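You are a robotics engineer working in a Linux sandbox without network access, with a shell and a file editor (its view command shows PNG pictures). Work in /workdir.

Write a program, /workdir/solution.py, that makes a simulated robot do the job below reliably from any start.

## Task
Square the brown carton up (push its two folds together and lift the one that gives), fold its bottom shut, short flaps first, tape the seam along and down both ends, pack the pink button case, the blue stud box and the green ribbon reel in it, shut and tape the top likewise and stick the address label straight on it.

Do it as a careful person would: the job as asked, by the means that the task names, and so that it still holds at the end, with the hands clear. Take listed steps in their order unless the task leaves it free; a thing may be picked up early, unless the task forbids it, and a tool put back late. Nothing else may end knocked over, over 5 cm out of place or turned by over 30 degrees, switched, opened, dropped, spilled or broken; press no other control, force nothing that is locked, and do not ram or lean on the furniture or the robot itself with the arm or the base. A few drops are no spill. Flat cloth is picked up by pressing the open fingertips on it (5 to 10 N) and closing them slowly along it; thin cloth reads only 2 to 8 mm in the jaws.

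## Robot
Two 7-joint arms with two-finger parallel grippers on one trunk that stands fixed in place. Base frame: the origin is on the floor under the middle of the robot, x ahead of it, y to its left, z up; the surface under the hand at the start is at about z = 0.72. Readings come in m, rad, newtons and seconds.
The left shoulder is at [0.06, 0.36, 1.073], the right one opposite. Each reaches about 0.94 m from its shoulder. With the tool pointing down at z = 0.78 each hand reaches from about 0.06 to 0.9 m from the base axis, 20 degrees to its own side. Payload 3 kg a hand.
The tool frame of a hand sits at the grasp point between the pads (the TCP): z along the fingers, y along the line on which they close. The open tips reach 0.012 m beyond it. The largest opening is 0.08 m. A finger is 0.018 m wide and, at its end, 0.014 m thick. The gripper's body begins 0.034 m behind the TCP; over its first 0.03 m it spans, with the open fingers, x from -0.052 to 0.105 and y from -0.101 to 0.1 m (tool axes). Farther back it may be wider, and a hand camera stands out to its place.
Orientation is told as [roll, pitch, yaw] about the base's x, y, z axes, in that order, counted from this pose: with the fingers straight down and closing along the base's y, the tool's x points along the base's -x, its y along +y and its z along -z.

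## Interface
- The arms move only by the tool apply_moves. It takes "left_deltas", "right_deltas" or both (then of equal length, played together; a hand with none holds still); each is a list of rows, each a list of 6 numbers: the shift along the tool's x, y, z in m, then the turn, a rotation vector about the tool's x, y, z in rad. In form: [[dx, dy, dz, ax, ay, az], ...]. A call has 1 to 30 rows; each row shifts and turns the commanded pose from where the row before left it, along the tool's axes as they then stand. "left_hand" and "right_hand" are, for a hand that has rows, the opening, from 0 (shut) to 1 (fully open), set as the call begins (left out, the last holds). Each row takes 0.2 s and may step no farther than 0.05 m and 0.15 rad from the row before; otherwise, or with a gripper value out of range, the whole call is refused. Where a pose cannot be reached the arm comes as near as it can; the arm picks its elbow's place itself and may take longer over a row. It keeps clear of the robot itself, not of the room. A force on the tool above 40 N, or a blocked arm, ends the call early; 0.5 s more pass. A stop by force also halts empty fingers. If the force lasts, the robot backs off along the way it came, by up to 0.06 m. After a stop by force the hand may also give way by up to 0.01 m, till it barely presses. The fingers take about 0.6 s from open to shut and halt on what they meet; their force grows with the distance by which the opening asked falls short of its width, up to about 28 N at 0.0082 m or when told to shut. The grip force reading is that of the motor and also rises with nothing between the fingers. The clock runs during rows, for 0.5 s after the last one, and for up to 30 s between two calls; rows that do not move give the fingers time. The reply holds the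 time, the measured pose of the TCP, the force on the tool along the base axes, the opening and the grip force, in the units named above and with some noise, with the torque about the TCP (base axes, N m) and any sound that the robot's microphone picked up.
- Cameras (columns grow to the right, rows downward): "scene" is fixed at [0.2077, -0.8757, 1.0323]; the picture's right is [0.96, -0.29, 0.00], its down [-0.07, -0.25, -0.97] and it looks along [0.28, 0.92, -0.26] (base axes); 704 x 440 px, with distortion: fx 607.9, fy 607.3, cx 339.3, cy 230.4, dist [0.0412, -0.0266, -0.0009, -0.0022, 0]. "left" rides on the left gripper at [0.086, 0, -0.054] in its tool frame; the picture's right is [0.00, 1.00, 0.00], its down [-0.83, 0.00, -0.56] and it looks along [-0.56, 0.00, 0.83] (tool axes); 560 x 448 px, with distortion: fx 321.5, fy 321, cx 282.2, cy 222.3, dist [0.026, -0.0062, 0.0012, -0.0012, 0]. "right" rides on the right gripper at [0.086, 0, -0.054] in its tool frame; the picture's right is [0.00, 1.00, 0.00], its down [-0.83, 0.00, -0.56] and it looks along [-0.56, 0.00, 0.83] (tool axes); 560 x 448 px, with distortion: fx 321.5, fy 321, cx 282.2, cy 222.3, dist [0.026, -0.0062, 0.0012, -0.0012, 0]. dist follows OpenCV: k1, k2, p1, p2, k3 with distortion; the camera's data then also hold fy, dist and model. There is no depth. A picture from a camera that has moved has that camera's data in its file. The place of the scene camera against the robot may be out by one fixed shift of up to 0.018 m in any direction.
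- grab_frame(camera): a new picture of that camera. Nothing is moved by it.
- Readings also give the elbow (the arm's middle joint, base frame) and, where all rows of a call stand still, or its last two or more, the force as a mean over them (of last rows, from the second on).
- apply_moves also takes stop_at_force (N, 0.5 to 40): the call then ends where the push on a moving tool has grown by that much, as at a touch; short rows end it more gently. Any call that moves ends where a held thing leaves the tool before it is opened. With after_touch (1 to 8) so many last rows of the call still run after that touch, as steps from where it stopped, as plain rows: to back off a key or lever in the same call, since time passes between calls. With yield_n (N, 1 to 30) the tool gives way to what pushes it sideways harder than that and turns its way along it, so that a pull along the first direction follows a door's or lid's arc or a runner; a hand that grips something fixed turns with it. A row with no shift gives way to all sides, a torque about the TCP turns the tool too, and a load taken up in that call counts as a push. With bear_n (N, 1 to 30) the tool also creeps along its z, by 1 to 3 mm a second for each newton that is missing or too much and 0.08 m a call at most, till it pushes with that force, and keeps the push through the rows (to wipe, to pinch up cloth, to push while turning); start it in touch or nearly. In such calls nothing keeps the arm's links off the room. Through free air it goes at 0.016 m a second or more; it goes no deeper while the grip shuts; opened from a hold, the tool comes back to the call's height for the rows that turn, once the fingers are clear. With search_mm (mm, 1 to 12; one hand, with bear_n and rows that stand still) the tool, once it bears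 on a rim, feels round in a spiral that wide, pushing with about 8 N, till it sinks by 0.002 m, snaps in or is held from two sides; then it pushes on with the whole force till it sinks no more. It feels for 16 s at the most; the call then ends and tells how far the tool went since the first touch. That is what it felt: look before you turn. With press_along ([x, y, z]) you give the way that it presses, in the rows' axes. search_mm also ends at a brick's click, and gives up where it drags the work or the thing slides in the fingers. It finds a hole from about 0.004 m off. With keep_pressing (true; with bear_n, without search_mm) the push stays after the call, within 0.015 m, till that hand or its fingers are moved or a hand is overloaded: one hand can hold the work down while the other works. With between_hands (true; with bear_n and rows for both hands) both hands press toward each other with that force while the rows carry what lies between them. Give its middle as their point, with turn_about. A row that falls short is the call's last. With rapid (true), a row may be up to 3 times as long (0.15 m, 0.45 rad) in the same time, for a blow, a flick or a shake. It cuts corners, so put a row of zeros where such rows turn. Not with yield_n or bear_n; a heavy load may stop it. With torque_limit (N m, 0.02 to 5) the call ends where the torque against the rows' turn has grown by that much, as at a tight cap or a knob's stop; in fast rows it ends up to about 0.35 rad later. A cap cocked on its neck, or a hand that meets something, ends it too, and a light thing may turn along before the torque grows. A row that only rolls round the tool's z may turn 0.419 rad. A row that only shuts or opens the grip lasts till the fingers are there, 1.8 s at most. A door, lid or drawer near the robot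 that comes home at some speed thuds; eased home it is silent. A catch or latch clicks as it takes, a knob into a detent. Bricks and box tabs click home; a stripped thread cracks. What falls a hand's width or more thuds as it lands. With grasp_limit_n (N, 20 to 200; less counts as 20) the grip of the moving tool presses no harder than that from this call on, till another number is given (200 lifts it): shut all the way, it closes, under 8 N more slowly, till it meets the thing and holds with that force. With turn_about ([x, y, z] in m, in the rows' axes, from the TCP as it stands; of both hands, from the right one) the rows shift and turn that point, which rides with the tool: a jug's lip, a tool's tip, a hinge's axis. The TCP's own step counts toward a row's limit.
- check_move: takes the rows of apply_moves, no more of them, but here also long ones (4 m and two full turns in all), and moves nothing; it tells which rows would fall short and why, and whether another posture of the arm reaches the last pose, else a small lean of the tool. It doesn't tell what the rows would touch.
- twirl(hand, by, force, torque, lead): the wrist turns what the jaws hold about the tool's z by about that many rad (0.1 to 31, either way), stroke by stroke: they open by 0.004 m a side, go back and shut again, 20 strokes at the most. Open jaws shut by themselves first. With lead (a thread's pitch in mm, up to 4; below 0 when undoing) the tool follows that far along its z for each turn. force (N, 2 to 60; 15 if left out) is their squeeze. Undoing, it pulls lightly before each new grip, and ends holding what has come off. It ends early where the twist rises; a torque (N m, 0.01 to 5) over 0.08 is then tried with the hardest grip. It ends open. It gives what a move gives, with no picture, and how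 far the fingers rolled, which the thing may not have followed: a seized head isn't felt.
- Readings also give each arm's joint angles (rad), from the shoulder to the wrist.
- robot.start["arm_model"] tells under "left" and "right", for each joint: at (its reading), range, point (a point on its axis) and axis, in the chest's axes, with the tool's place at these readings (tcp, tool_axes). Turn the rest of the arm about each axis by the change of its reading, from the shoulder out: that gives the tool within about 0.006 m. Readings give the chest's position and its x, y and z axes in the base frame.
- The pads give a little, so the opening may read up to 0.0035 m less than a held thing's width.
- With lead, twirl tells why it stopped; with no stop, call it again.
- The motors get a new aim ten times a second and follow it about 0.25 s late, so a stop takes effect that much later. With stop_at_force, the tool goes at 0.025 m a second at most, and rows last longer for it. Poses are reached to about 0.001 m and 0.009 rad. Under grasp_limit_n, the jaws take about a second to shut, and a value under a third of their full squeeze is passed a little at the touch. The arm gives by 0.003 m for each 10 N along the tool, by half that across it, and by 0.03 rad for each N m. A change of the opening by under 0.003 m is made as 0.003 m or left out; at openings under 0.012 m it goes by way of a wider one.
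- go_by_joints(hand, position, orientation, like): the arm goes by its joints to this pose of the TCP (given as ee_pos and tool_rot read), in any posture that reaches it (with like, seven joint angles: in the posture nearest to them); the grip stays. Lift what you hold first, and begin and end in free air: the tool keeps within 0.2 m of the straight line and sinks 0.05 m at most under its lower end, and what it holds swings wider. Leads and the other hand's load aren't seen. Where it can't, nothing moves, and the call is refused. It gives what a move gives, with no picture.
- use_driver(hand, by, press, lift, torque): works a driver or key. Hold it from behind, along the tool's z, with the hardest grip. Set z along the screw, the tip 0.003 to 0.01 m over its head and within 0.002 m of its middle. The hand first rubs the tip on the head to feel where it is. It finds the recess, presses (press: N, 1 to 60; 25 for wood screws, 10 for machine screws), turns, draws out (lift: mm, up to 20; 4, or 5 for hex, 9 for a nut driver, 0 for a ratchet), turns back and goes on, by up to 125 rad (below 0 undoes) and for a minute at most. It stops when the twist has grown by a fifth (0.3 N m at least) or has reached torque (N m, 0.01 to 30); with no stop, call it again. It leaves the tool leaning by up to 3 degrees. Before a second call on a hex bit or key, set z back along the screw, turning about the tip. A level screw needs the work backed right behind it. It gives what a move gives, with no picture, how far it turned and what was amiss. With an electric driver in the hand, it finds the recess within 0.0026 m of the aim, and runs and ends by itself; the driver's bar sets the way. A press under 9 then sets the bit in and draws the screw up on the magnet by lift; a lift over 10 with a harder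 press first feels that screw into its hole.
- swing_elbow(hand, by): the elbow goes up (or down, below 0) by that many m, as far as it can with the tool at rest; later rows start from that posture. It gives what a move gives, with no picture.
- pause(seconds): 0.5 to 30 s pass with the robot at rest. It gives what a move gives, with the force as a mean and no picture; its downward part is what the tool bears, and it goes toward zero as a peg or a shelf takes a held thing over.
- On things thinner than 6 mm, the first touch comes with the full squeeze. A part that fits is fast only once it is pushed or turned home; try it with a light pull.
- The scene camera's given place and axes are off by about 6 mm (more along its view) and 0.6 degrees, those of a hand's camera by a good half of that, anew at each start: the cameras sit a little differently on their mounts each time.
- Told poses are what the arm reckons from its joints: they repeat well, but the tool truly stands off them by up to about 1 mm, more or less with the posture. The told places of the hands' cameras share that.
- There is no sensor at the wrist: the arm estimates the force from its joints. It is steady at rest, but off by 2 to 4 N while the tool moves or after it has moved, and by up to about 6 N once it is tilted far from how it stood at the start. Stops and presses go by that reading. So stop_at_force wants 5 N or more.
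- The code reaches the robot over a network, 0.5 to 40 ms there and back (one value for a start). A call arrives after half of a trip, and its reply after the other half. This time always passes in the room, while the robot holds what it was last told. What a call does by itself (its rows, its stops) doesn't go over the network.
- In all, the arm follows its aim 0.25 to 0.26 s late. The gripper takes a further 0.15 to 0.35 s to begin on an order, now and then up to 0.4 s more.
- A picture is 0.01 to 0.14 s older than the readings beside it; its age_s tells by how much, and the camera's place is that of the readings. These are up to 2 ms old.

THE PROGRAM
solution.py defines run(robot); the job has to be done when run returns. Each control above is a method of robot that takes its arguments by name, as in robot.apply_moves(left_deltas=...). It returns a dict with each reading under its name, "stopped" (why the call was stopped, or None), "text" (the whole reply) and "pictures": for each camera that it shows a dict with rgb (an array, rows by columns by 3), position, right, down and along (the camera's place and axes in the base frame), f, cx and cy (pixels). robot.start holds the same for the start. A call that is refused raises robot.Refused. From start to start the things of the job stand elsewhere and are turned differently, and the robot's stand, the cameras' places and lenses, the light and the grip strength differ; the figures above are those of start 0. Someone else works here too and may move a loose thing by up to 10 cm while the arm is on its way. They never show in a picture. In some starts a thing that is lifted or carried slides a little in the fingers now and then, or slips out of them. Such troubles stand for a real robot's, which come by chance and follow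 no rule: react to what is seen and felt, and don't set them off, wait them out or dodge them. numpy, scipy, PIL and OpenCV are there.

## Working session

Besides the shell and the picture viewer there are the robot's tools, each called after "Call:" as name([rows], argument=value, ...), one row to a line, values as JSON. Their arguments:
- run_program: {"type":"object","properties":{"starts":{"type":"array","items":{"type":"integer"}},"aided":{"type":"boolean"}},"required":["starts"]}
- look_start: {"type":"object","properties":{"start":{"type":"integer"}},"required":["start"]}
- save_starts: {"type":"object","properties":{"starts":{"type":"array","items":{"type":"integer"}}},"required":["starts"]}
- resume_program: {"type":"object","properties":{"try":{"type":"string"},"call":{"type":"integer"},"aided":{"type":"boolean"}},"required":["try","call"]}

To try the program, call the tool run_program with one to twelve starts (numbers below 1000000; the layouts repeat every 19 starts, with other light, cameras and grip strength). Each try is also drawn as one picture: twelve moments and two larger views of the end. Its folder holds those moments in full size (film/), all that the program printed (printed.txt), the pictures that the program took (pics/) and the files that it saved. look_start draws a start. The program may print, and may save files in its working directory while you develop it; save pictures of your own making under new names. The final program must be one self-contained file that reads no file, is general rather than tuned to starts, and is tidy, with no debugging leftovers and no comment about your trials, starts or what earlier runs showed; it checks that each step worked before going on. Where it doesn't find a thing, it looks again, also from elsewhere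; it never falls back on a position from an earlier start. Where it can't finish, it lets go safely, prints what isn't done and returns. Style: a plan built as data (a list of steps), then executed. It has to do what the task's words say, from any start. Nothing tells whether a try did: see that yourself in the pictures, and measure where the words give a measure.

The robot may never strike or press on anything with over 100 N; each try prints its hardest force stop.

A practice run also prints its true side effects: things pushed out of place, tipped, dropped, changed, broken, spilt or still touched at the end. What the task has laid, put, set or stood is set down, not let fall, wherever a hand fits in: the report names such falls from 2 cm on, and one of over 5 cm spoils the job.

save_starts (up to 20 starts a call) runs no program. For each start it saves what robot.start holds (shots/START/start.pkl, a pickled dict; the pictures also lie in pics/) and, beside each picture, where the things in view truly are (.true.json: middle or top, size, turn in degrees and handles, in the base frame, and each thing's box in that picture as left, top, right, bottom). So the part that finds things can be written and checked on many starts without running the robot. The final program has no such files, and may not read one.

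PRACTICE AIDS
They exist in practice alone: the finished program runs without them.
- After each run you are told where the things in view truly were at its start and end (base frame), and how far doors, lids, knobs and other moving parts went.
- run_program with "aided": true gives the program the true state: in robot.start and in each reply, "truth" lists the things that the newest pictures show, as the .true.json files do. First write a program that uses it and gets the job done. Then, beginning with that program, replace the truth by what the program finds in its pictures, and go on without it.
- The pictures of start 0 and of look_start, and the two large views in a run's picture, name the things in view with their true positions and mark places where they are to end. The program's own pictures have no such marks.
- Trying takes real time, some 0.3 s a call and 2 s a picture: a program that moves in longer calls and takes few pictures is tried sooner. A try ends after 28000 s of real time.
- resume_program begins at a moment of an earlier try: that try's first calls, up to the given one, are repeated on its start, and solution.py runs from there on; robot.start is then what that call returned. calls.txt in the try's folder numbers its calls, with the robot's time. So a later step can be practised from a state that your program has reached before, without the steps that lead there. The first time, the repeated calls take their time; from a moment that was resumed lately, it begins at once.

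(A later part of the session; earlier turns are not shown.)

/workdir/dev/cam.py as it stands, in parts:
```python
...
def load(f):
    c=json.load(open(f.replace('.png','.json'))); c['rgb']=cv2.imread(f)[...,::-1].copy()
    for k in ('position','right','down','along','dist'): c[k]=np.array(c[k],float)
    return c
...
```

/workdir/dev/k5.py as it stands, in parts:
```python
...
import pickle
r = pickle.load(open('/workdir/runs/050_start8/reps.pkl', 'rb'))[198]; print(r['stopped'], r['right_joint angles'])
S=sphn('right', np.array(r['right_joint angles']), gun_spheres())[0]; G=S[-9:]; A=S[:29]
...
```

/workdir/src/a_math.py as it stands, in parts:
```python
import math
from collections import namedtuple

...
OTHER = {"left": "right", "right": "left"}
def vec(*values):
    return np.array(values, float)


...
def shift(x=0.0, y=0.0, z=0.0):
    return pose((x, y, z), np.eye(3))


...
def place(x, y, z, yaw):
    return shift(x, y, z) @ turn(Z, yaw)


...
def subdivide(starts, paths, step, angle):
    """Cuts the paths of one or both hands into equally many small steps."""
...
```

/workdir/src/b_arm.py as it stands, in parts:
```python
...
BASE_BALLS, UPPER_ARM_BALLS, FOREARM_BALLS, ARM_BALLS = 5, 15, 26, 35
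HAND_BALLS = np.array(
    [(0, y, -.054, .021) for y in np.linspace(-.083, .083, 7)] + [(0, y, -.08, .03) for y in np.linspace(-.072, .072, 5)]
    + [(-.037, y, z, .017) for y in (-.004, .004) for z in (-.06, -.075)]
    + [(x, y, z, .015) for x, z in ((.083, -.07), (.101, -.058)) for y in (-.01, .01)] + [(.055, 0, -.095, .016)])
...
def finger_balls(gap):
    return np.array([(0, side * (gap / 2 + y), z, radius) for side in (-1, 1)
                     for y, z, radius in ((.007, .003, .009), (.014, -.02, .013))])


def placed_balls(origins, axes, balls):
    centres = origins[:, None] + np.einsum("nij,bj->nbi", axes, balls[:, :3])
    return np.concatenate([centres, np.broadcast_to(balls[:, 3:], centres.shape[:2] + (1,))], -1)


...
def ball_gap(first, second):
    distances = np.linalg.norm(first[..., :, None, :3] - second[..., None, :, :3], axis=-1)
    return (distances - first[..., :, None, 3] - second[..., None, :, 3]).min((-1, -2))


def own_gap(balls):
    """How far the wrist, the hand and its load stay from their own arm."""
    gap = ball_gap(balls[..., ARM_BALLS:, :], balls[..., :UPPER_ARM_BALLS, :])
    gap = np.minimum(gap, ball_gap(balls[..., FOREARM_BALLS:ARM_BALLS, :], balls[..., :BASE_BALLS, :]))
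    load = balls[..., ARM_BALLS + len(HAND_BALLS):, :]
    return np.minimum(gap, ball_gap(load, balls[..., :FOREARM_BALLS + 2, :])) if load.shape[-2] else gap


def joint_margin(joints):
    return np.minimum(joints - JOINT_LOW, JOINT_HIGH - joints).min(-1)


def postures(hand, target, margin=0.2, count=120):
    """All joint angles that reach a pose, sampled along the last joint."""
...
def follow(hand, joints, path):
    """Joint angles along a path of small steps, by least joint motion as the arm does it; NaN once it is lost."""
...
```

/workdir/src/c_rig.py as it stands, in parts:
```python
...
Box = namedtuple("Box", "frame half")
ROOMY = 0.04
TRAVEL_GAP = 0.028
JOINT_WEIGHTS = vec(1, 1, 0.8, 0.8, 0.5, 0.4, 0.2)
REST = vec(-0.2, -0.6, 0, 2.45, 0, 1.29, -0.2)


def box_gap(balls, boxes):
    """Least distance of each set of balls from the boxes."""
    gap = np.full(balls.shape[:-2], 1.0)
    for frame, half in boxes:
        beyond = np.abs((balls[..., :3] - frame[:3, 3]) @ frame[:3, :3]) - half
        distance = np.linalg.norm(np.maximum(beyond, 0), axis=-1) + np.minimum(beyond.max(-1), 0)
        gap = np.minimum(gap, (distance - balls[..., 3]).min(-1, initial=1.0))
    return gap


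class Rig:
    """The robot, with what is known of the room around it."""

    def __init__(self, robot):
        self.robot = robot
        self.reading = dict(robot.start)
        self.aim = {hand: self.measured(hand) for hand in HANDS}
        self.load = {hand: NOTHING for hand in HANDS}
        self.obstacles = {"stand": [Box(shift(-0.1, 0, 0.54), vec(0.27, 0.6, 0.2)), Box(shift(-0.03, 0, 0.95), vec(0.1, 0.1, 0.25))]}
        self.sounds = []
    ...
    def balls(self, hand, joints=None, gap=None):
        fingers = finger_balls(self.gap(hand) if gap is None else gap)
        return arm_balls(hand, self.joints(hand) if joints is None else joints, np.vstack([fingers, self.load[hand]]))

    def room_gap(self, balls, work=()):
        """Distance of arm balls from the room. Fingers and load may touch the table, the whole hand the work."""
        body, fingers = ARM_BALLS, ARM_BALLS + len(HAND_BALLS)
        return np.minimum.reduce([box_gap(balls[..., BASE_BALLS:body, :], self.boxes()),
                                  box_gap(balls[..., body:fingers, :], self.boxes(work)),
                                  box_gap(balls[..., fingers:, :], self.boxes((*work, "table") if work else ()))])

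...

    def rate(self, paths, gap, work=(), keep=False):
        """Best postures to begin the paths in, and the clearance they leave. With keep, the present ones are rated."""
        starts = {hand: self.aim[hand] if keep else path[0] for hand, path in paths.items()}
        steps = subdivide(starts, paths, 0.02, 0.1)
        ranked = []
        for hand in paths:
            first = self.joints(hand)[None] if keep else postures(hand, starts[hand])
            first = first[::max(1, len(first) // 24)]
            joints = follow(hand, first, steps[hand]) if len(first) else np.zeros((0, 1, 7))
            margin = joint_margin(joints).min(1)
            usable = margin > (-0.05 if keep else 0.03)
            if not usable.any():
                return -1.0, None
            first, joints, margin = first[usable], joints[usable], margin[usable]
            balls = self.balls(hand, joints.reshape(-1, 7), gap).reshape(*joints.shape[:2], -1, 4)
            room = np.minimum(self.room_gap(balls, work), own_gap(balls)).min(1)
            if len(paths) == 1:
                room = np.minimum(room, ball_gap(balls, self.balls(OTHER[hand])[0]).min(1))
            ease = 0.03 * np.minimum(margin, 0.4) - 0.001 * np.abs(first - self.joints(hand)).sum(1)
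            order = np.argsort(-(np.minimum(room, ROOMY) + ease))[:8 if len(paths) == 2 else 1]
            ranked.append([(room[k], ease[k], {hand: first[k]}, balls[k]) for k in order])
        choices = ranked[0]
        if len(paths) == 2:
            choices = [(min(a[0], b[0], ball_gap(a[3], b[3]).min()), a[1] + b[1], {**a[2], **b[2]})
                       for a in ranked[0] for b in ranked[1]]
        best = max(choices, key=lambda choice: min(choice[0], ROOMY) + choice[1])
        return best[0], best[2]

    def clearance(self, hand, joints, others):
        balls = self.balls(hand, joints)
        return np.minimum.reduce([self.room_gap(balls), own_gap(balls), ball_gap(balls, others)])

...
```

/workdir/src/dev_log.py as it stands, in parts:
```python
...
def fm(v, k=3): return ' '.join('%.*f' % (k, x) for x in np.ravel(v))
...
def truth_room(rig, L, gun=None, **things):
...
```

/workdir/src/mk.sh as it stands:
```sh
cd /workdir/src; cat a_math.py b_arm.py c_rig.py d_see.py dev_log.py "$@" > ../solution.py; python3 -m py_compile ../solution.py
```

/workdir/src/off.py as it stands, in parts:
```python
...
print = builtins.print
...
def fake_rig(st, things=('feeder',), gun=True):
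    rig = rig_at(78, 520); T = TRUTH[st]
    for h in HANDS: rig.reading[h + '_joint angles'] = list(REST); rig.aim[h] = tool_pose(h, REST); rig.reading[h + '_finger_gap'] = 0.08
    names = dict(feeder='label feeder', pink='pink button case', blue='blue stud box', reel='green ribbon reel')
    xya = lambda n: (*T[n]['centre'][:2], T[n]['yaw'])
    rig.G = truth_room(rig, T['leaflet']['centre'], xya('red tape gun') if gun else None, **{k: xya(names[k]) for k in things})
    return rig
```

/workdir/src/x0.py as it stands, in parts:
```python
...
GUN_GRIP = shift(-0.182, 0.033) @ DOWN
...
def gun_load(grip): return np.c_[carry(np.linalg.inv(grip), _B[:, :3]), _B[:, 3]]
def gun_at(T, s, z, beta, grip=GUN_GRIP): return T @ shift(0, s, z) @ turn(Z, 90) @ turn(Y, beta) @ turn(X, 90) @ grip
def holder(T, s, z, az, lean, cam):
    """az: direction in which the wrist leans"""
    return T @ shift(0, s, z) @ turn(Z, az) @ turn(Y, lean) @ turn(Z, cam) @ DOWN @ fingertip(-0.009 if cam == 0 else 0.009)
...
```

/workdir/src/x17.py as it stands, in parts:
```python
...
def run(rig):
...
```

View /tmp/m.png

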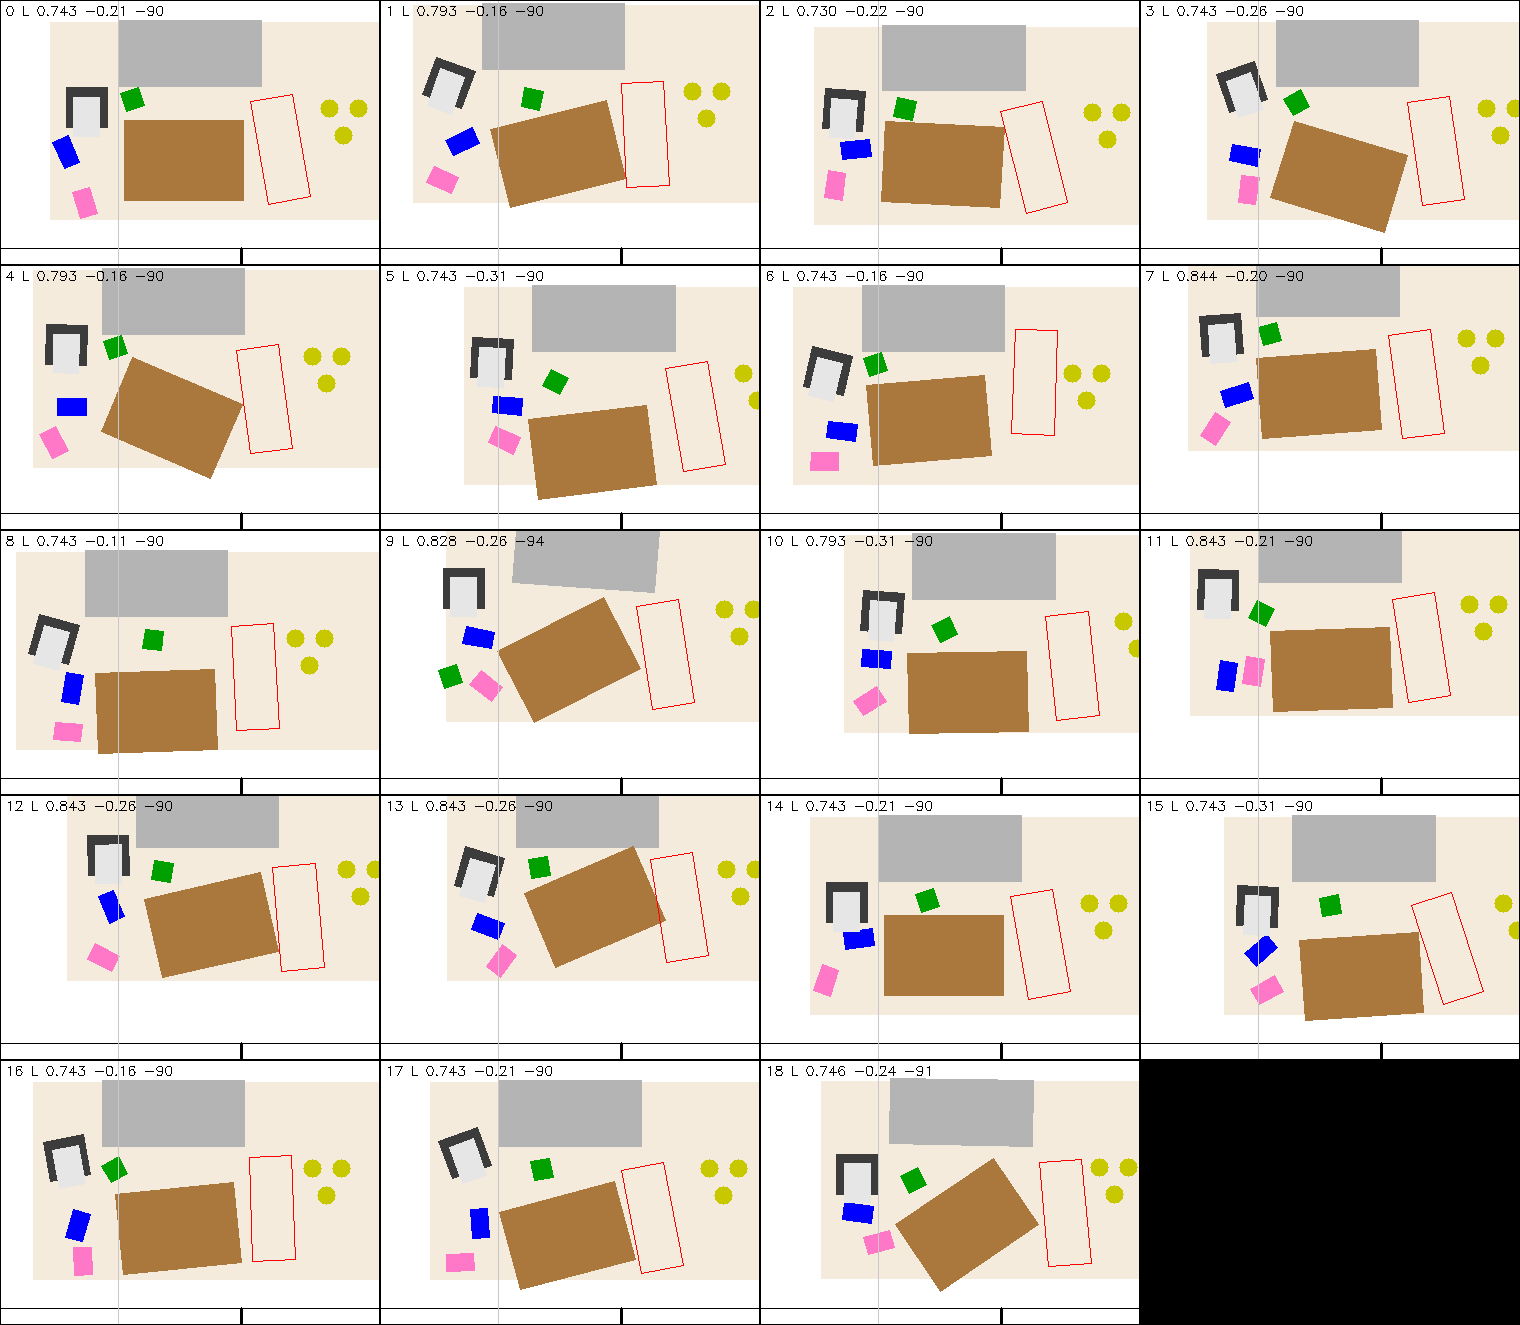

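```bash
cd /workdir/src; cat > /tmp/t.py <<'E'
exec(open('/workdir/src/off.py').read())
import itertools
from multiprocessing import Pool
UP=[(.135,.03,96),(.13,-.042,96),(.114,-.042,96),(.114,.008,96),(.11,.013,96),(.08,.011,85)]
ON=[(.06,.009,65),(.03,.008,50),(-.09,.008,40),(-.12,0,36),(-.118,-.042,36),(-.118,-.042,52),(-.13,-.04,52),(-.125,.02,56),(-.03,.08,60)]
def ev(a):
    Lx,Ly,cx,cy,yaw=a
    rig=fake_rig(8,(),False); truth_room(rig,(Lx,Ly)); rig.load['right']=gun_load(GUN_GRIP); out=[]
    for top in (0.1008,0.1688):
        C=place(cx,cy,0.72,yaw); T=C@shift(z=top); rig.obstacles['carton']=[Box(C@shift(z=top/2),vec(.074,.1085,top/2))]
        R=[gun_at(T,*p) for p in UP+ON]; best=-1
        for s,az,lean,cam in ((-.05,225,25,180),(-.07,250,20,180),(-.06,200,25,0),(-.06,230,30,0)):
            H=lambda z: holder(T,s,z,az,lean,cam)
            away=C@shift(-0.1,0,0.12)@np.linalg.inv(C)@H(0); far=shift(0.0,0.3,0.1)@away
            r=rig.rate({'right':[R[0]]+R[:6]+[R[5]]*3+R[6:],'left':[H(.07)]+[H(0)]*6+[H(.04),away,far]},0.08,('carton',))[0]
            best=max(best,r)
            if best>0.03: break
        out.append(best)
    return min(out)
if __name__=='__main__':
  with Pool(2) as P:
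    for Lx,Ly in ((0.743,-0.11),(0.743,-0.31),(0.843,-0.21)):
        xs=[Lx-d for d in (0.38,0.35,0.32)]; ys=[Ly+d for d in (-0.03,0.03,0.09)]
        print(Lx,Ly,'cx',fm(xs,2),'cy',fm(ys,2))
        for yaw in (-20,-30,-40,-50,-60,-75,-90):
            r=P.map(ev,[(Lx,Ly,x,y,yaw) for x in xs for y in ys]); print(yaw,' | '.join(' '.join('%3d'%max(-99,1000*v) for v in r[k:k+3]) for k in (0,3,6)),flush=True)
E
time OMP_NUM_THREADS=1 python3 /tmp/t.py
```

```text
0.743 -0.11 cx 0.36 0.39 0.42 cy -0.14 -0.08 -0.02
-20   9   9 -38 |  21  12   9 |  12  15  14
-30  22   1 -99 |  23   9 -99 |   8   8 -52
-40   9 -99 -99 |  22 -99 -99 |   7   7   7
-50 -27 -99 -99 |   0   7 -99 |  15  15 -99
-60 -99 -99 -99 | -49 -99 -99 |   6  -8 -99
-75 -99 -99 -99 | -99 -99 -99 | -99 -99 -99
-90 -99 -99 -99 | -99 -99 -99 | -99 -99 -99
0.743 -0.31 cx 0.36 0.39 0.42 cy -0.34 -0.28 -0.22
-20 -50 -31   3 | -24  -7   5 | -31   2   6
-30 -32 -12   9 | -14   5  21 |   2   8   8
-40 -22   6  21 |   0  12  21 |   7   7   7
-50   0  11   6 |  12  24  25 |  15  15  15
-60  12   0 -44 |  25  15 -29 |  28  28  -4
-75 -22 -87 -99 | -13 -54 -99 |   0 -37 -68
-90 -99 -99 -99 | -99 -99 -99 | -72 -99 -99
0.843 -0.21 cx 0.46 0.49 0.52 cy -0.24 -0.18 -0.12
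-20  -9   7   8 | -42 -26 -28 | -80 -99 -99
-30  12  12  24 |   2  12  12 | -25 -14 -99
-40  26  28  31 |  20  28  28 |   7   7   7
-50  28  28  28 |  28  31  31 |  15  15  15
-60  28  18  29 |  28  26  31 |  30  30  30
-75   5 -34 -99 |  18   7  13 |  31  31  31
-90 -99 -99 -99 | -99 -99 -99 | -99 -99 -99
real	8m58.766s
user	16m14.131s
sys	0m10.717s
```

```bash
cd /workdir/src; python3 - <<'E'
s=open('b_arm.py').read()
s=s.replace("""    distances = np.linalg.norm(first[..., :, None, :3] - second[..., None, :, :3], axis=-1)
    return (distances - first[..., :, None, 3] - second[..., None, :, 3]).min((-1, -2))
""","""    a, b = first[..., :3], second[..., :3]
    squares = (a * a).sum(-1)[..., None] + (b * b).sum(-1)[..., None, :] - 2 * a @ b.swapaxes(-1, -2)
    return ((np.sqrt(np.abs(squares)) - second[..., None, :, 3]).min(-1) - first[..., 3]).min(-1)
""")
s=s.replace("""    centres = origins[:, None] + np.einsum("nij,bj->nbi", axes, balls[:, :3])
    return np.concatenate([centres, np.broadcast_to(balls[:, 3:], centres.shape[:2] + (1,))], -1)
""","""    result = np.empty((len(origins), len(balls), 4), np.float32)
    result[..., :3], result[..., 3] = origins[:, None] + balls[:, :3] @ axes.swapaxes(1, 2), balls[:, 3]
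    return result
""")
open('b_arm.py','w').write(s)
E
cat > /tmp/t.py <<'E'
exec(open('/workdir/src/off.py').read())
R=pickle.load(open('/workdir/runs/078_start8/reps.pkl','rb')); A=pickle.load(open('/workdir/runs/078_start8/aims.pkl','rb'))
C=place(0.4196,-0.1231,0.72,-43); T=C@shift(z=0.1008)
W={496:[(.114,.008,97),(.11,.013,97),(.1,.012,95),(.08,.011,85)],503:[(0.06, .009, 65), (0.03, .008, 50), (-0.03, .008, 45), (-0.09, .008, 38)],509:[(-0.1085, .009, 35),(-0.1205, -0.006, 35)],515:[(-0.1178,-0.06,35)],519:[(-0.1178,-0.06,50)],520:[(-0.14, -0.055, 50), (-0.15, 0.08, 50)]}
q=vec(*R[490]['right_joint angles']); last=A[490]['right']
for n,ps in W.items():
    path=subdivide({'right':last},{'right':[gun_at(T,*p) for p in ps]},0.02,0.1)['right']; last=path[-1]
    q=follow('right',q,path)[0,-1]; print(n,fm(q,2),'|',fm(R[n]['right_joint angles'],2))
E
python3 /tmp/t.py
```

```text
496 -0.62 0.83 1.01 1.91 0.69 1.55 0.85 | -0.62 0.82 1.01 1.91 0.69 1.55 0.85
503 -1.54 0.53 1.25 2.62 0.37 1.70 -0.32 | -1.53 0.53 1.25 2.62 0.37 1.70 -0.34
509 -1.59 0.54 1.19 2.65 0.26 1.69 -0.41 | -1.58 0.54 1.19 2.65 0.26 1.69 -0.41
515 -1.42 0.70 0.97 2.61 0.15 1.56 -0.39 | -1.41 0.69 0.97 2.61 0.15 1.56 -0.39
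519 -1.34 0.62 1.04 2.59 0.31 1.60 -0.14 | -1.34 0.61 1.04 2.58 0.31 1.60 -0.13
520 nan nan nan nan nan nan nan | -2.20 0.43 1.89 2.65 0.46 1.97 -0.06
```

```bash
cd /workdir/src; python3 - <<'E'
s=open('c_rig.py').read()
a=s.index('def box_gap'); b=s.index('class Rig')
s=s[:a]+'''def box_gap(balls, boxes):
    """Least distance of each set of balls from the boxes."""
    gap = np.full(balls.shape[:-2], 1.0)
    flat = balls.reshape(-1, 4)
    for frame, half in boxes if len(flat) else ():
        beyond = np.abs((flat[:, :3] - frame[:3, 3]) @ frame[:3, :3]).T - half[:, None]
        outside = np.maximum(beyond, 0)
        distance = np.sqrt((outside * outside).sum(0)) + np.minimum(beyond.max(0), 0) - flat[:, 3]
        gap = np.minimum(gap, distance.reshape(balls.shape[:-1]).min(-1))
    return gap


'''+s[b:]
a=s.index('    def rate('); b=s.index('    def clearance')
s=s[:a]+'''    def sweeps(self, hand, first, steps, gap, work):
        """Follows a path from each first posture; gives (clearance, ease, posture, balls on the way), the best first."""
        joints = follow(hand, first, steps)
        margin = joint_margin(joints).min(1)
        found = []
        for k in np.flatnonzero(margin > 0.03):
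            balls = self.balls(hand, joints[k], gap)
            if not found:
                hand_room = self.tool_gap(balls[:, ARM_BALLS:], work).min()
            room = min(hand_room, box_gap(balls[:, BASE_BALLS:ARM_BALLS], self.boxes()).min(), own_gap(balls).min())
            ease = 0.03 * min(margin[k], 0.4) - 0.001 * np.abs(first[k] - self.joints(hand)).sum()
            found.append((room, ease, first[k], balls))
        return sorted(found, key=lambda sweep: -min(sweep[0], ROOMY) - sweep[1])

    def rate(self, paths, gap, work=(), keep=False):
        """Best postures to begin the paths in, and the clearance they leave. With keep, the present ones are rated."""
        starts = {hand: self.aim[hand] if keep else path[0] for hand, path in paths.items()}
        steps = subdivide(starts, paths, 0.03, 0.14)
        sweeps = []
        for hand in paths:
            first = self.joints(hand)[None] if keep else postures(hand, starts[hand])
            first = first[::max(1, len(first) // 16)]
            sweeps.append(self.sweeps(hand, first, [starts[hand]] + steps[hand], gap, work) if len(first) else [])
            if not sweeps[-1]:
                return -1.0, None
        if len(paths) == 1:
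            sweeps.append([(1.0, 0.0, None, self.balls(OTHER[hand]))])
        best = (-9, None, None)
        for a, b in sorted(itertools.product(*sweeps), key=lambda pair: -merit(*pair)):
            if merit(a, b) <= best[0]:
                break
            between = ball_gap(a[3][:, BASE_BALLS:], b[3][:, BASE_BALLS:]).min() - ARMS_APART
            if merit(a, b, between) > best[0]:
                best = (merit(a, b, between), min(a[0], b[0], between), dict(zip(paths, (a[2], b[2]))))
        return best[1:]

'''+s[b:]
a=s.index('    def room_gap('); b=s.index('    def sweeps')
s=s[:a]+'''    def tool_gap(self, balls, work=()):
        """Distance of a hand's balls from the room. At work, the hand may touch the work and its fingers the table."""
        body = len(HAND_BALLS)
        return np.minimum(box_gap(balls[..., :body, :], self.boxes(work)),
                          box_gap(balls[..., body:, :], self.boxes((*work, "table") if work else ())))

    def hand_gap(self, paths, gap, work=()):
        """Distance of the hands alone from the room along their paths: a quick test before the arms are planned."""
        least = 1.0
        for hand, path in paths.items():
            poses = np.array(subdivide({hand: path[0]}, {hand: path}, 0.02, 0.15)[hand])
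            balls = np.vstack([HAND_BALLS, finger_balls(gap), self.load[hand]])
            least = min(least, self.tool_gap(placed_balls(poses[:, :3, 3], poses[:, :3, :3], balls), work).min())
        return least

'''+s[b:]
s=s.replace("return np.minimum.reduce([self.room_gap(balls), own_gap(balls), ball_gap(balls, others)])","return np.minimum.reduce([box_gap(balls[:, BASE_BALLS:], self.boxes()), own_gap(balls), ball_gap(balls, others)])")
s=s.replace('''class Rig:
''','''def merit(first, second, between=1.0):
    return min(first[0], second[0], between, ROOMY) + first[1] + second[1]


class Rig:
''')
s=s.replace("TRAVEL_GAP = 0.028\n","TRAVEL_GAP = 0.028\nARMS_APART = 0.005\n")
open('c_rig.py','w').write(s)
s=open('a_math.py').read().replace("import math\n","import itertools\nimport math\n"); open('a_math.py','w').write(s)
E
cat >> off.py <<'E'
def explain(rig, paths, gap, work=()):
    room, goals = rig.rate(paths, gap, work)
    if goals is None: return 'unreachable'
    steps = subdivide({h: p[0] for h, p in paths.items()}, paths, 0.03, 0.14); out = []; B = {}
    for h in paths:
        q = follow(h, goals[h], [paths[h][0]] + steps[h])[0]; b = B[h] = rig.balls(h, q, gap); n = len(b)
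        for name, boxes in rig.obstacles.items():
            hi = ARM_BALLS if name in work else ARM_BALLS + len(HAND_BALLS) if (name == 'table' and work) else b.shape[1]
            g = box_gap(b[:, BASE_BALLS:hi, None], boxes); k = np.unravel_index(g.argmin(), g.shape); out.append((g.min(), '%s:%s b%d @%d%%' % (h[0], name, k[1] + BASE_BALLS, 100 * k[0] / n)))
        g = own_gap(b); out.append((g.min(), '%s:own @%d%%' % (h[0], 100 * g.argmin() / n)))
    if len(paths) == 2: g = ball_gap(B['left'], B['right']); out.append((g.min(), 'arms @%d%%' % (100 * g.argmin() / len(g))))
    return '; '.join('%d %s' % (1000 * g, t) for g, t in sorted(out)[:3])
E
cat > /tmp/t.py <<'E'
exec(open('/workdir/src/off.py').read())
UP=[(.135,.03,96),(.13,-.042,96),(.114,-.042,96),(.114,.008,96),(.11,.013,96),(.08,.011,85)]
ON=[(.06,.009,65),(.03,.008,50),(-.09,.008,40),(-.12,0,36),(-.118,-.042,36),(-.118,-.042,52),(-.13,-.04,52),(-.125,.02,56),(-.03,.08,60)]
def ev(a):
    Lx,Ly,cx,cy,yaw=a
    rig=fake_rig(8,(),False); truth_room(rig,(Lx,Ly)); rig.load['right']=gun_load(GUN_GRIP); out=[]
    for top in (0.1008,0.1688):
        C=place(cx,cy,0.72,yaw); T=C@shift(z=top); rig.obstacles['carton']=[Box(C@shift(z=top/2),vec(.074,.1085,top/2))]
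        R=[gun_at(T,*p) for p in UP+ON]; best=-1
        print(a,top,'alone',explain(rig,{'right':R},0.022,('carton',)))
        for s,az,lean,cam in ((-.05,225,25,180),(-.07,250,20,180),(-.06,200,25,0),(-.06,230,30,0)):
            H=lambda z: holder(T,s,z,az,lean,cam)
            print('    ',az,explain(rig,{'right':[R[0]]+R[:6],'left':[H(.07)]+[H(0)]*6+[H(.04)]},0.08,('carton',)))
import cProfile
cProfile.run("ev((0.743,-0.11,0.39,-0.15,-38));ev((0.743,-0.31,0.39,-0.25,-50))",'/tmp/prof')
import pstats; pstats.Stats('/tmp/prof').sort_stats('tottime').print_stats(7)
E
time OMP_NUM_THREADS=1 python3 /tmp/t.py | cut -c1-170
```

```text
(0.743, -0.11, 0.39, -0.15, -38) 0.1008 alone 33 r:leaflet b30 @10%; 42 r:clutter b30 @68%; 53 r:own @57%
     225 21 l:stand b16 @29%; 28 arms @94%; 33 r:leaflet b30 @41%
     250 7 l:stand b16 @29%; 31 arms @94%; 33 r:leaflet b30 @41%
     200 17 l:stand b17 @29%; 20 arms @94%; 33 r:leaflet b30 @41%
     230 9 arms @94%; 33 r:leaflet b30 @41%; 70 l:stand b16 @29%
(0.743, -0.11, 0.39, -0.15, -38) 0.1688 alone 56 r:own @63%; 73 r:leaflet b30 @10%; 103 r:clutter b30 @68%
     225 28 arms @94%; 66 l:stand b16 @29%; 73 r:leaflet b30 @41%
     250 26 l:stand b16 @29%; 31 arms @94%; 73 r:leaflet b30 @41%
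     200 20 arms @94%; 20 l:stand b20 @23%; 73 r:leaflet b30 @41%
     230 9 arms @94%; 73 r:leaflet b30 @41%; 74 l:carton b34 @23%
(0.743, -0.31, 0.39, -0.25, -50) 0.1008 alone 41 r:leaflet b30 @10%; 49 r:own @68%; 88 r:stand b35 @68%
     225 24 arms @82%; 40 l:stand b16 @29%; 41 r:leaflet b30 @41%
     250 5 l:stand b16 @29%; 28 arms @0%; 41 r:leaflet b30 @41%
     200 15 l:stand b16 @29%; 20 arms @94%; 41 r:leaflet b30 @41%
     230 5 l:stand b16 @29%; 9 arms @94%; 41 r:leaflet b30 @41%
(0.743, -0.31, 0.39, -0.25, -50) 0.1688 alone 47 r:own @60%; 81 r:leaflet b30 @10%; 110 r:carton b34 @47%
     225 28 arms @94%; 47 l:stand b16 @29%; 81 r:leaflet b30 @41%
     250 25 l:stand b16 @29%; 31 arms @0%; 81 r:leaflet b30 @41%
     200 20 arms @94%; 63 l:stand b16 @29%; 78 l:carton b34 @29%
     230 9 arms @94%; 32 l:stand b16 @29%; 74 l:carton b34 @23%
Sun Dec 27 03:02:11 2026    /tmp/prof

         1335598 function calls (1334946 primitive calls) in 2.476 seconds

   Ordered by: internal time
   List reduced from 264 to 7 due to restriction <7>

   ncalls  tottime  percall  cumtime  percall filename:lineno(function)
    44309    0.484    0.000    0.484    0.000 {method 'reduce' of 'numpy.ufunc' objects}
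    24808    0.276    0.000    0.322    0.000 <string>:39(link_step)
     3189    0.253    0.000    0.472    0.000 <string>:83(ball_gap)
     3508    0.206    0.000    0.628    0.000 <string>:49(link_frames)
      932    0.173    0.000    0.443    0.000 <string>:17(box_gap)
       72    0.123    0.002    1.137    0.016 <string>:131(follow)


real	0m2.920s
user	0m2.824s
sys	0m0.042s
```

```bash
cd /workdir/src; cat x6.py | cut -c1-260; cat ../runs/060_start8/log.txt | cut -c1-200 | tail -22; cat ../runs/061_start8/log.txt | cut -c1-200| tail -12; sed -n '/^def run/,$p' ../runs/062_start8/solution.py | tail -9 | cut -c1-330; grep '^\*' ../runs/062_start8/log.txt ../runs/063_start8/log.txt | cut -c1-150
```

```text
@guarded
def run(rig):
    restore(rig, 59, 312); Dev.loud = True
    things = dict(blue=(0.436, 0.146, -21), reel=(0.577, -0.101, 0))
    G = truth_room(rig, (0.743, -0.11), (0.467, -0.401, 3), feeder=(0.578, 0.195, -110), **things)
    C = place(0.430, -0.107, 0.72, 3.8)
    rig.obstacles['carton'] = carton_boxes(C, 0.099, -62, -60)
    names = dict(pink='pink button case', blue='blue stud box', reel='green ribbon reel')
    for name, hand, (x, y), roll, pitch, depth in (('blue', 'left', (0.015, -0.057), -18, 24, 0.014), ('reel', 'left', (0.035, 0), 0, 25, 0.02)):
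        box = rig.obstacles[name][0]; O, half = box
        opts = []
        for a in (0, 180) if name == 'blue' else range(0, 360, 20):
            grip = shift(z=half[2] - depth) @ turn(Y, pitch) @ DOWN @ fingertip(); Oa = O @ turn(Z, a)
            opts.append(((Oa, grip), {hand: [shift(z=0.17) @ Oa @ grip, Oa @ grip]}))
        print([round(rig.hand_gap(o[1], 0.08, (name,)), 3) for o in opts])
        if name == 'reel':
            break
        O, grip = rig.prepare(opts, 0.08, (name,), least=-0.005)
        rig.move({hand: [shift(z=0.03) @ O @ grip]}, gap=0.08); rig.move({hand: [O @ grip]}, step=0.01, settle=1); rig.set_gap([hand], 0.0); show(rig, 'gripped', hand)
        rig.move({hand: [shift(z=0.2) @ O @ grip]}); del rig.obstacles[name]
        rig.load[hand] = np.c_[carry(np.linalg.inv(grip), [(-.02, 0, 0), (.02, 0, 0)]), [.035, .035]]
        opts = []
        for a in (0, 180):
            T = lambda z, a=a: C @ shift(0, y, 0.0075 + half[2] + z) @ turn(X, roll) @ turn(Z, a) @ shift(-x) @ grip
            opts.append((T, {hand: [T(0.17), T(0.0)]}))
        T = rig.prepare(opts, 0.052, ('carton',), least=-0.03)
        rig.move({hand: [T(0.06)]}, step=0.02, settle=1); show(rig, 'over', hand, 'scene')
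        print('stopped', rig.move({hand: [T(0.005)]}, step=0.004, stop_at_force=6), (rig.measured(hand) - T(0))[:3, 3]); show(rig, 'down', hand, 'scene')
        print(Dev.truth.get(names[name]))
        rig.set_gap([hand], 2 * half[1] + 0.006); rig.load[hand] = NOTHING; show(rig, 'let go', hand); print(Dev.truth.get(names[name]))
        rig.move({hand: [T(0.17)]}, step=0.02); show(rig, 'up', hand, 'scene')
  travel 315 left True off 0.05 t=635
  [316] l p=0.431 0.148 0.779 e=-0.5 -0.0 -0.4 F=0.4 -4.0 -0.5 g=0.0796
  [317] l p=0.431 0.148 0.749 e=-0.1 0.1 -0.5 F=0.6 -5.0 -2.3 g=0.0796
  [318] l p=0.431 0.148 0.749 e=-0.0 0.1 -0.5 F=0.9 -4.8 -2.3 g=0.0499
* 319 gripped bb=90 bt=-60 bw=93 fb=90 ft=-59 lb=90 lt=-62 lw=87 rb=95 rt=-62 [0.503, -0.103, 0.77] -86.0 90
  [320] l p=0.432 0.148 0.950 e=0.2 -0.1 0.9 F=1.2 -3.9 -2.1 g=0.0499
  rate -0.024 {'l': '-0.21 1.07 1.27 1.85 -0.59 0.96 1.21'}
  rate -0.024 {'l': '-0.25 1.10 1.40 2.05 -1.76 1.07 -1.08'}
  travel 325 left True off 0.01 t=650
  [326] l p=0.423 -0.161 0.816 e=0.1 -0.2 -0.3 F=1.8 -1.2 -0.9 g=0.0495
* 328 over bb=90 bt=-60 bw=93 fb=90 ft=-59 lb=90 lw=87 rb=95 rt=-62 rw=87 [0.503, -0.103, 0.77] -86.0 90
  TEXT 329 ["stopped in row 14 (left hand): the force on the tool changed by as much as was asked; the commanded pose now lies on the row's line, as far along as t"]
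  [329] l p=0.424 -0.160 0.769 e=0.0 0.0 0.0 F=1.2 -1.8 0.1 g=0.0495
stopped True [0.0004 0.0001 0.0133]
* 331 down bb=90 bt=-60 bw=93 fb=90 ft=-59 lb=90 lw=87 rb=95 rt=-70 rw=87 [0.503, -0.103, 0.77] -86.0 90
{'name': 'blue stud box', 'centre': [0.418, -0.165, 0.757], 'size': [0.085, 0.05, 0.032], 'yaw': -176.0, 'tilt': 19, 'foot_top_z': [0.734, 0.78]}
  [332] l p=0.424 -0.160 0.769 e=0.0 0.0 0.4 F=0.7 -2.3 0.3 g=0.0558
* 333 let go bb=90 bt=-60 bw=93 fb=90 ft=-59 lb=90 lw=87 rb=90 rt=-70 rw=87 [0.503, -0.103, 0.77] -86.0 90
{'name': 'blue stud box', 'centre': [0.418, -0.167, 0.743], 'size': [0.085, 0.05, 0.032], 'yaw': -174.0, 'tilt': 0, 'foot_top_z': [0.727, 0.759]}
  [334] l p=0.423 -0.162 0.925 e=-0.0 -1.4 -0.3 F=1.5 -1.5 -3.5 g=0.0558
* 336 up bb=90 bt=-60 bw=93 fb=90 ft=-59 lb=90 lt=-62 lw=87 rb=90 rt=-62 rw=87 [0.503, -0.103, 0.77] -86.0 90
[np.float64(-0.016), np.float64(-0.016), np.float64(-0.026), np.float64(-0.024), np.float64(-0.031), np.float64(-0.031), np.float64(-0.029), np.float64(-0.031), np.float64(-0.031), np.float64(-0.026),
  [352] l p=0.398 -0.112 0.814 e=-0.4 -0.5 -0.3 F=0.8 -3.0 0.9 g=0.055
* 354 over bb=90 bt=-60 bw=93 fb=90 ft=-59 lb=90 lt=-62 lw=87 rb=90 rw=87 [0.445, -0.108, 0.77] -86.0 90
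  TEXT 355 ["stopped in row 12 (left hand): the force on the tool changed by as much as was asked; the commanded pose now lies on the row's line, as far along as t"]
  [355] l p=0.399 -0.112 0.774 e=0.0 0.0 0.0 F=2.2 -2.2 0.4 g=0.055
stopped True [0.0006 0.0003 0.0297]
* 357 down bb=90 bt=-60 bw=93 fb=90 ft=-59 lb=90 lt=-62 lw=87 rb=90 rw=87 [0.445, -0.109, 0.77] -86.0 90
{'name': 'green ribbon reel', 'centre': [0.402, -0.111, 0.771], 'size': [0.056, 0.056, 0.028], 'yaw': -143.0, 'tilt': 0, 'foot_top_z': [0.757, 0.785]}
  [358] l p=0.398 -0.112 0.774 e=-1.0 -0.4 -0.1 F=2.5 -2.9 0.0 g=0.062
* 359 let go bb=90 bt=-60 bw=93 fb=90 ft=-59 lb=90 lt=-62 lw=87 rb=90 rw=87 [0.445, -0.109, 0.77] -86.0 90
{'name': 'green ribbon reel', 'centre': [0.402, -0.111, 0.738], 'size': [0.056, 0.056, 0.028], 'yaw': -143.0, 'tilt': 0, 'foot_top_z': [0.723, 0.752]}
  [360] l p=0.398 -0.113 0.945 e=-0.3 -0.8 0.3 F=0.5 -3.8 0.2 g=0.062
* 362 up bb=90 bt=-60 bw=93 fb=90 ft=-59 lb=90 lt=-62 lw=87 rt=-62 rw=87 [0.445, -0.109, 0.77] -86.0 90
    path = [P(0.03, 0.22), P(0.03, 0.09), P(0.059 + 0.06, 0.09), P(0.1, 0.09), P(0.1, 0.22)]
    rig.prepare([(0, {hand: path})], 0.08, ('carton',), least=-0.03); rig.move({hand: path}, gap=0.08, step=0.01); show(rig, 'dragged', 'left', 'scene')
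    t = Dev.truth['brown carton']; C = place(*t['centre'][:2], 0.72, t['yaw'] + 90) @ shift(-0.0717, -0.0035)
    rig.obstacles['carton'] = carton_boxes(C, 0.099, -62, -60)
    bend(rig, C, 0.099, (90, -90), [(-45, 0.15, 0.04), (-62, 0.11, 0.025), (-62, 0.05, 0.015)] + [(a, 0.05, 0) for a in range(-60, 46, 15)], [(20, 0.05, 0), (0, 0.06, 0.015), (0, 0.13, 0.02)], 1, (50,), 3)
    rig.obstacles['carton'] = carton_boxes(C, 0.099, 0, -60)
    tuck(rig, C, 0.099, (0.03, -0.026))
    rig.obstacles['carton'] = carton_boxes(C, 0.099, 90, -60)
    bend(rig, C, 0.099, (180, 0), [(-45, 0.15, 0.04), (-60, 0.11, 0.025), (-60, 0.05, 0.015)] + [(a, 0.05 - max(a, 0) / 18000, 0) for a in range(-60, 91, 15)] + [(90, 0.045, -0.003)], [(70, 0.045, 0), (50, 0.045, 0), (30, 0.05, 0), (20, 0.1, 0.01)], 1, (45,), 9)
../runs/062_start8/log.txt:* 369 dragged bt=-60 bw=93 fb=90 ft=-59 lb=90 lt=-62 lw=87 rb=90 rt=-62 rw=87 [0.5, -0.105, 0.77] -86.0 90
../runs/062_start8/log.txt:* 376 in lb=90 lt=-62 lw=87 rb=90 rt=-62 rw=87 [0.5, -0.105, 0.77] -86.0 90
../runs/062_start8/log.txt:* 381 bent bb=90 bt=-59 bw=93 ft=-59 lb=90 lt=45 lw=87 rb=90 rt=46 rw=87 [0.503, -0.109, 0.77] -89.0 90
../runs/062_start8/log.txt:* 386 free bt=-59 bw=93 ft=-59 lb=90 lt=6 lw=87 rb=90 rt=6 rw=87 [0.503, -0.109, 0.77] -89.0 90
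../runs/062_start8/log.txt:* 392 in bt=-59 bw=93 ft=-59 lb=90 lt=6 lw=87 rb=90 rt=6 rw=87 [0.503, -0.109, 0.77] -89.0 90
../runs/062_start8/log.txt:* 397 tucked bb=90 bt=-59 bw=93 fb=90 ft=-59 lb=90 lt=142 lw=87 rb=90 rt=140 rw=87 [0.503, -0.108, 0.77] -89.0 90
../runs/062_start8/log.txt:* 402 free bb=90 bt=-59 bw=93 ft=-59 lb=90 lt=85 lw=87 rb=90 rt=84 rw=87 [0.502, -0.108, 0.77] -89.0 90
../runs/063_start8/log.txt:* 413 in bb=90 bt=-59 bw=93 fb=90 ft=-59 lb=90 lt=85 lw=87 rt=84 rw=87 [0.502, -0.108, 0.77] -89.0 90
../runs/063_start8/log.txt:* 418 bent bb=90 bt=90 bw=91 fb=90 ft=90 lb=90 lt=90 lw=89 rb=90 rt=90 rw=89 [0.508, -0.109, 0.77] -89.0 90
../runs/063_start8/log.txt:* 423 free bb=90 bt=48 bw=91 fb=90 ft=48 lb=90 lt=87 lw=89 rt=87 rw=89 [0.508, -0.109, 0.77] -89.0 90
```

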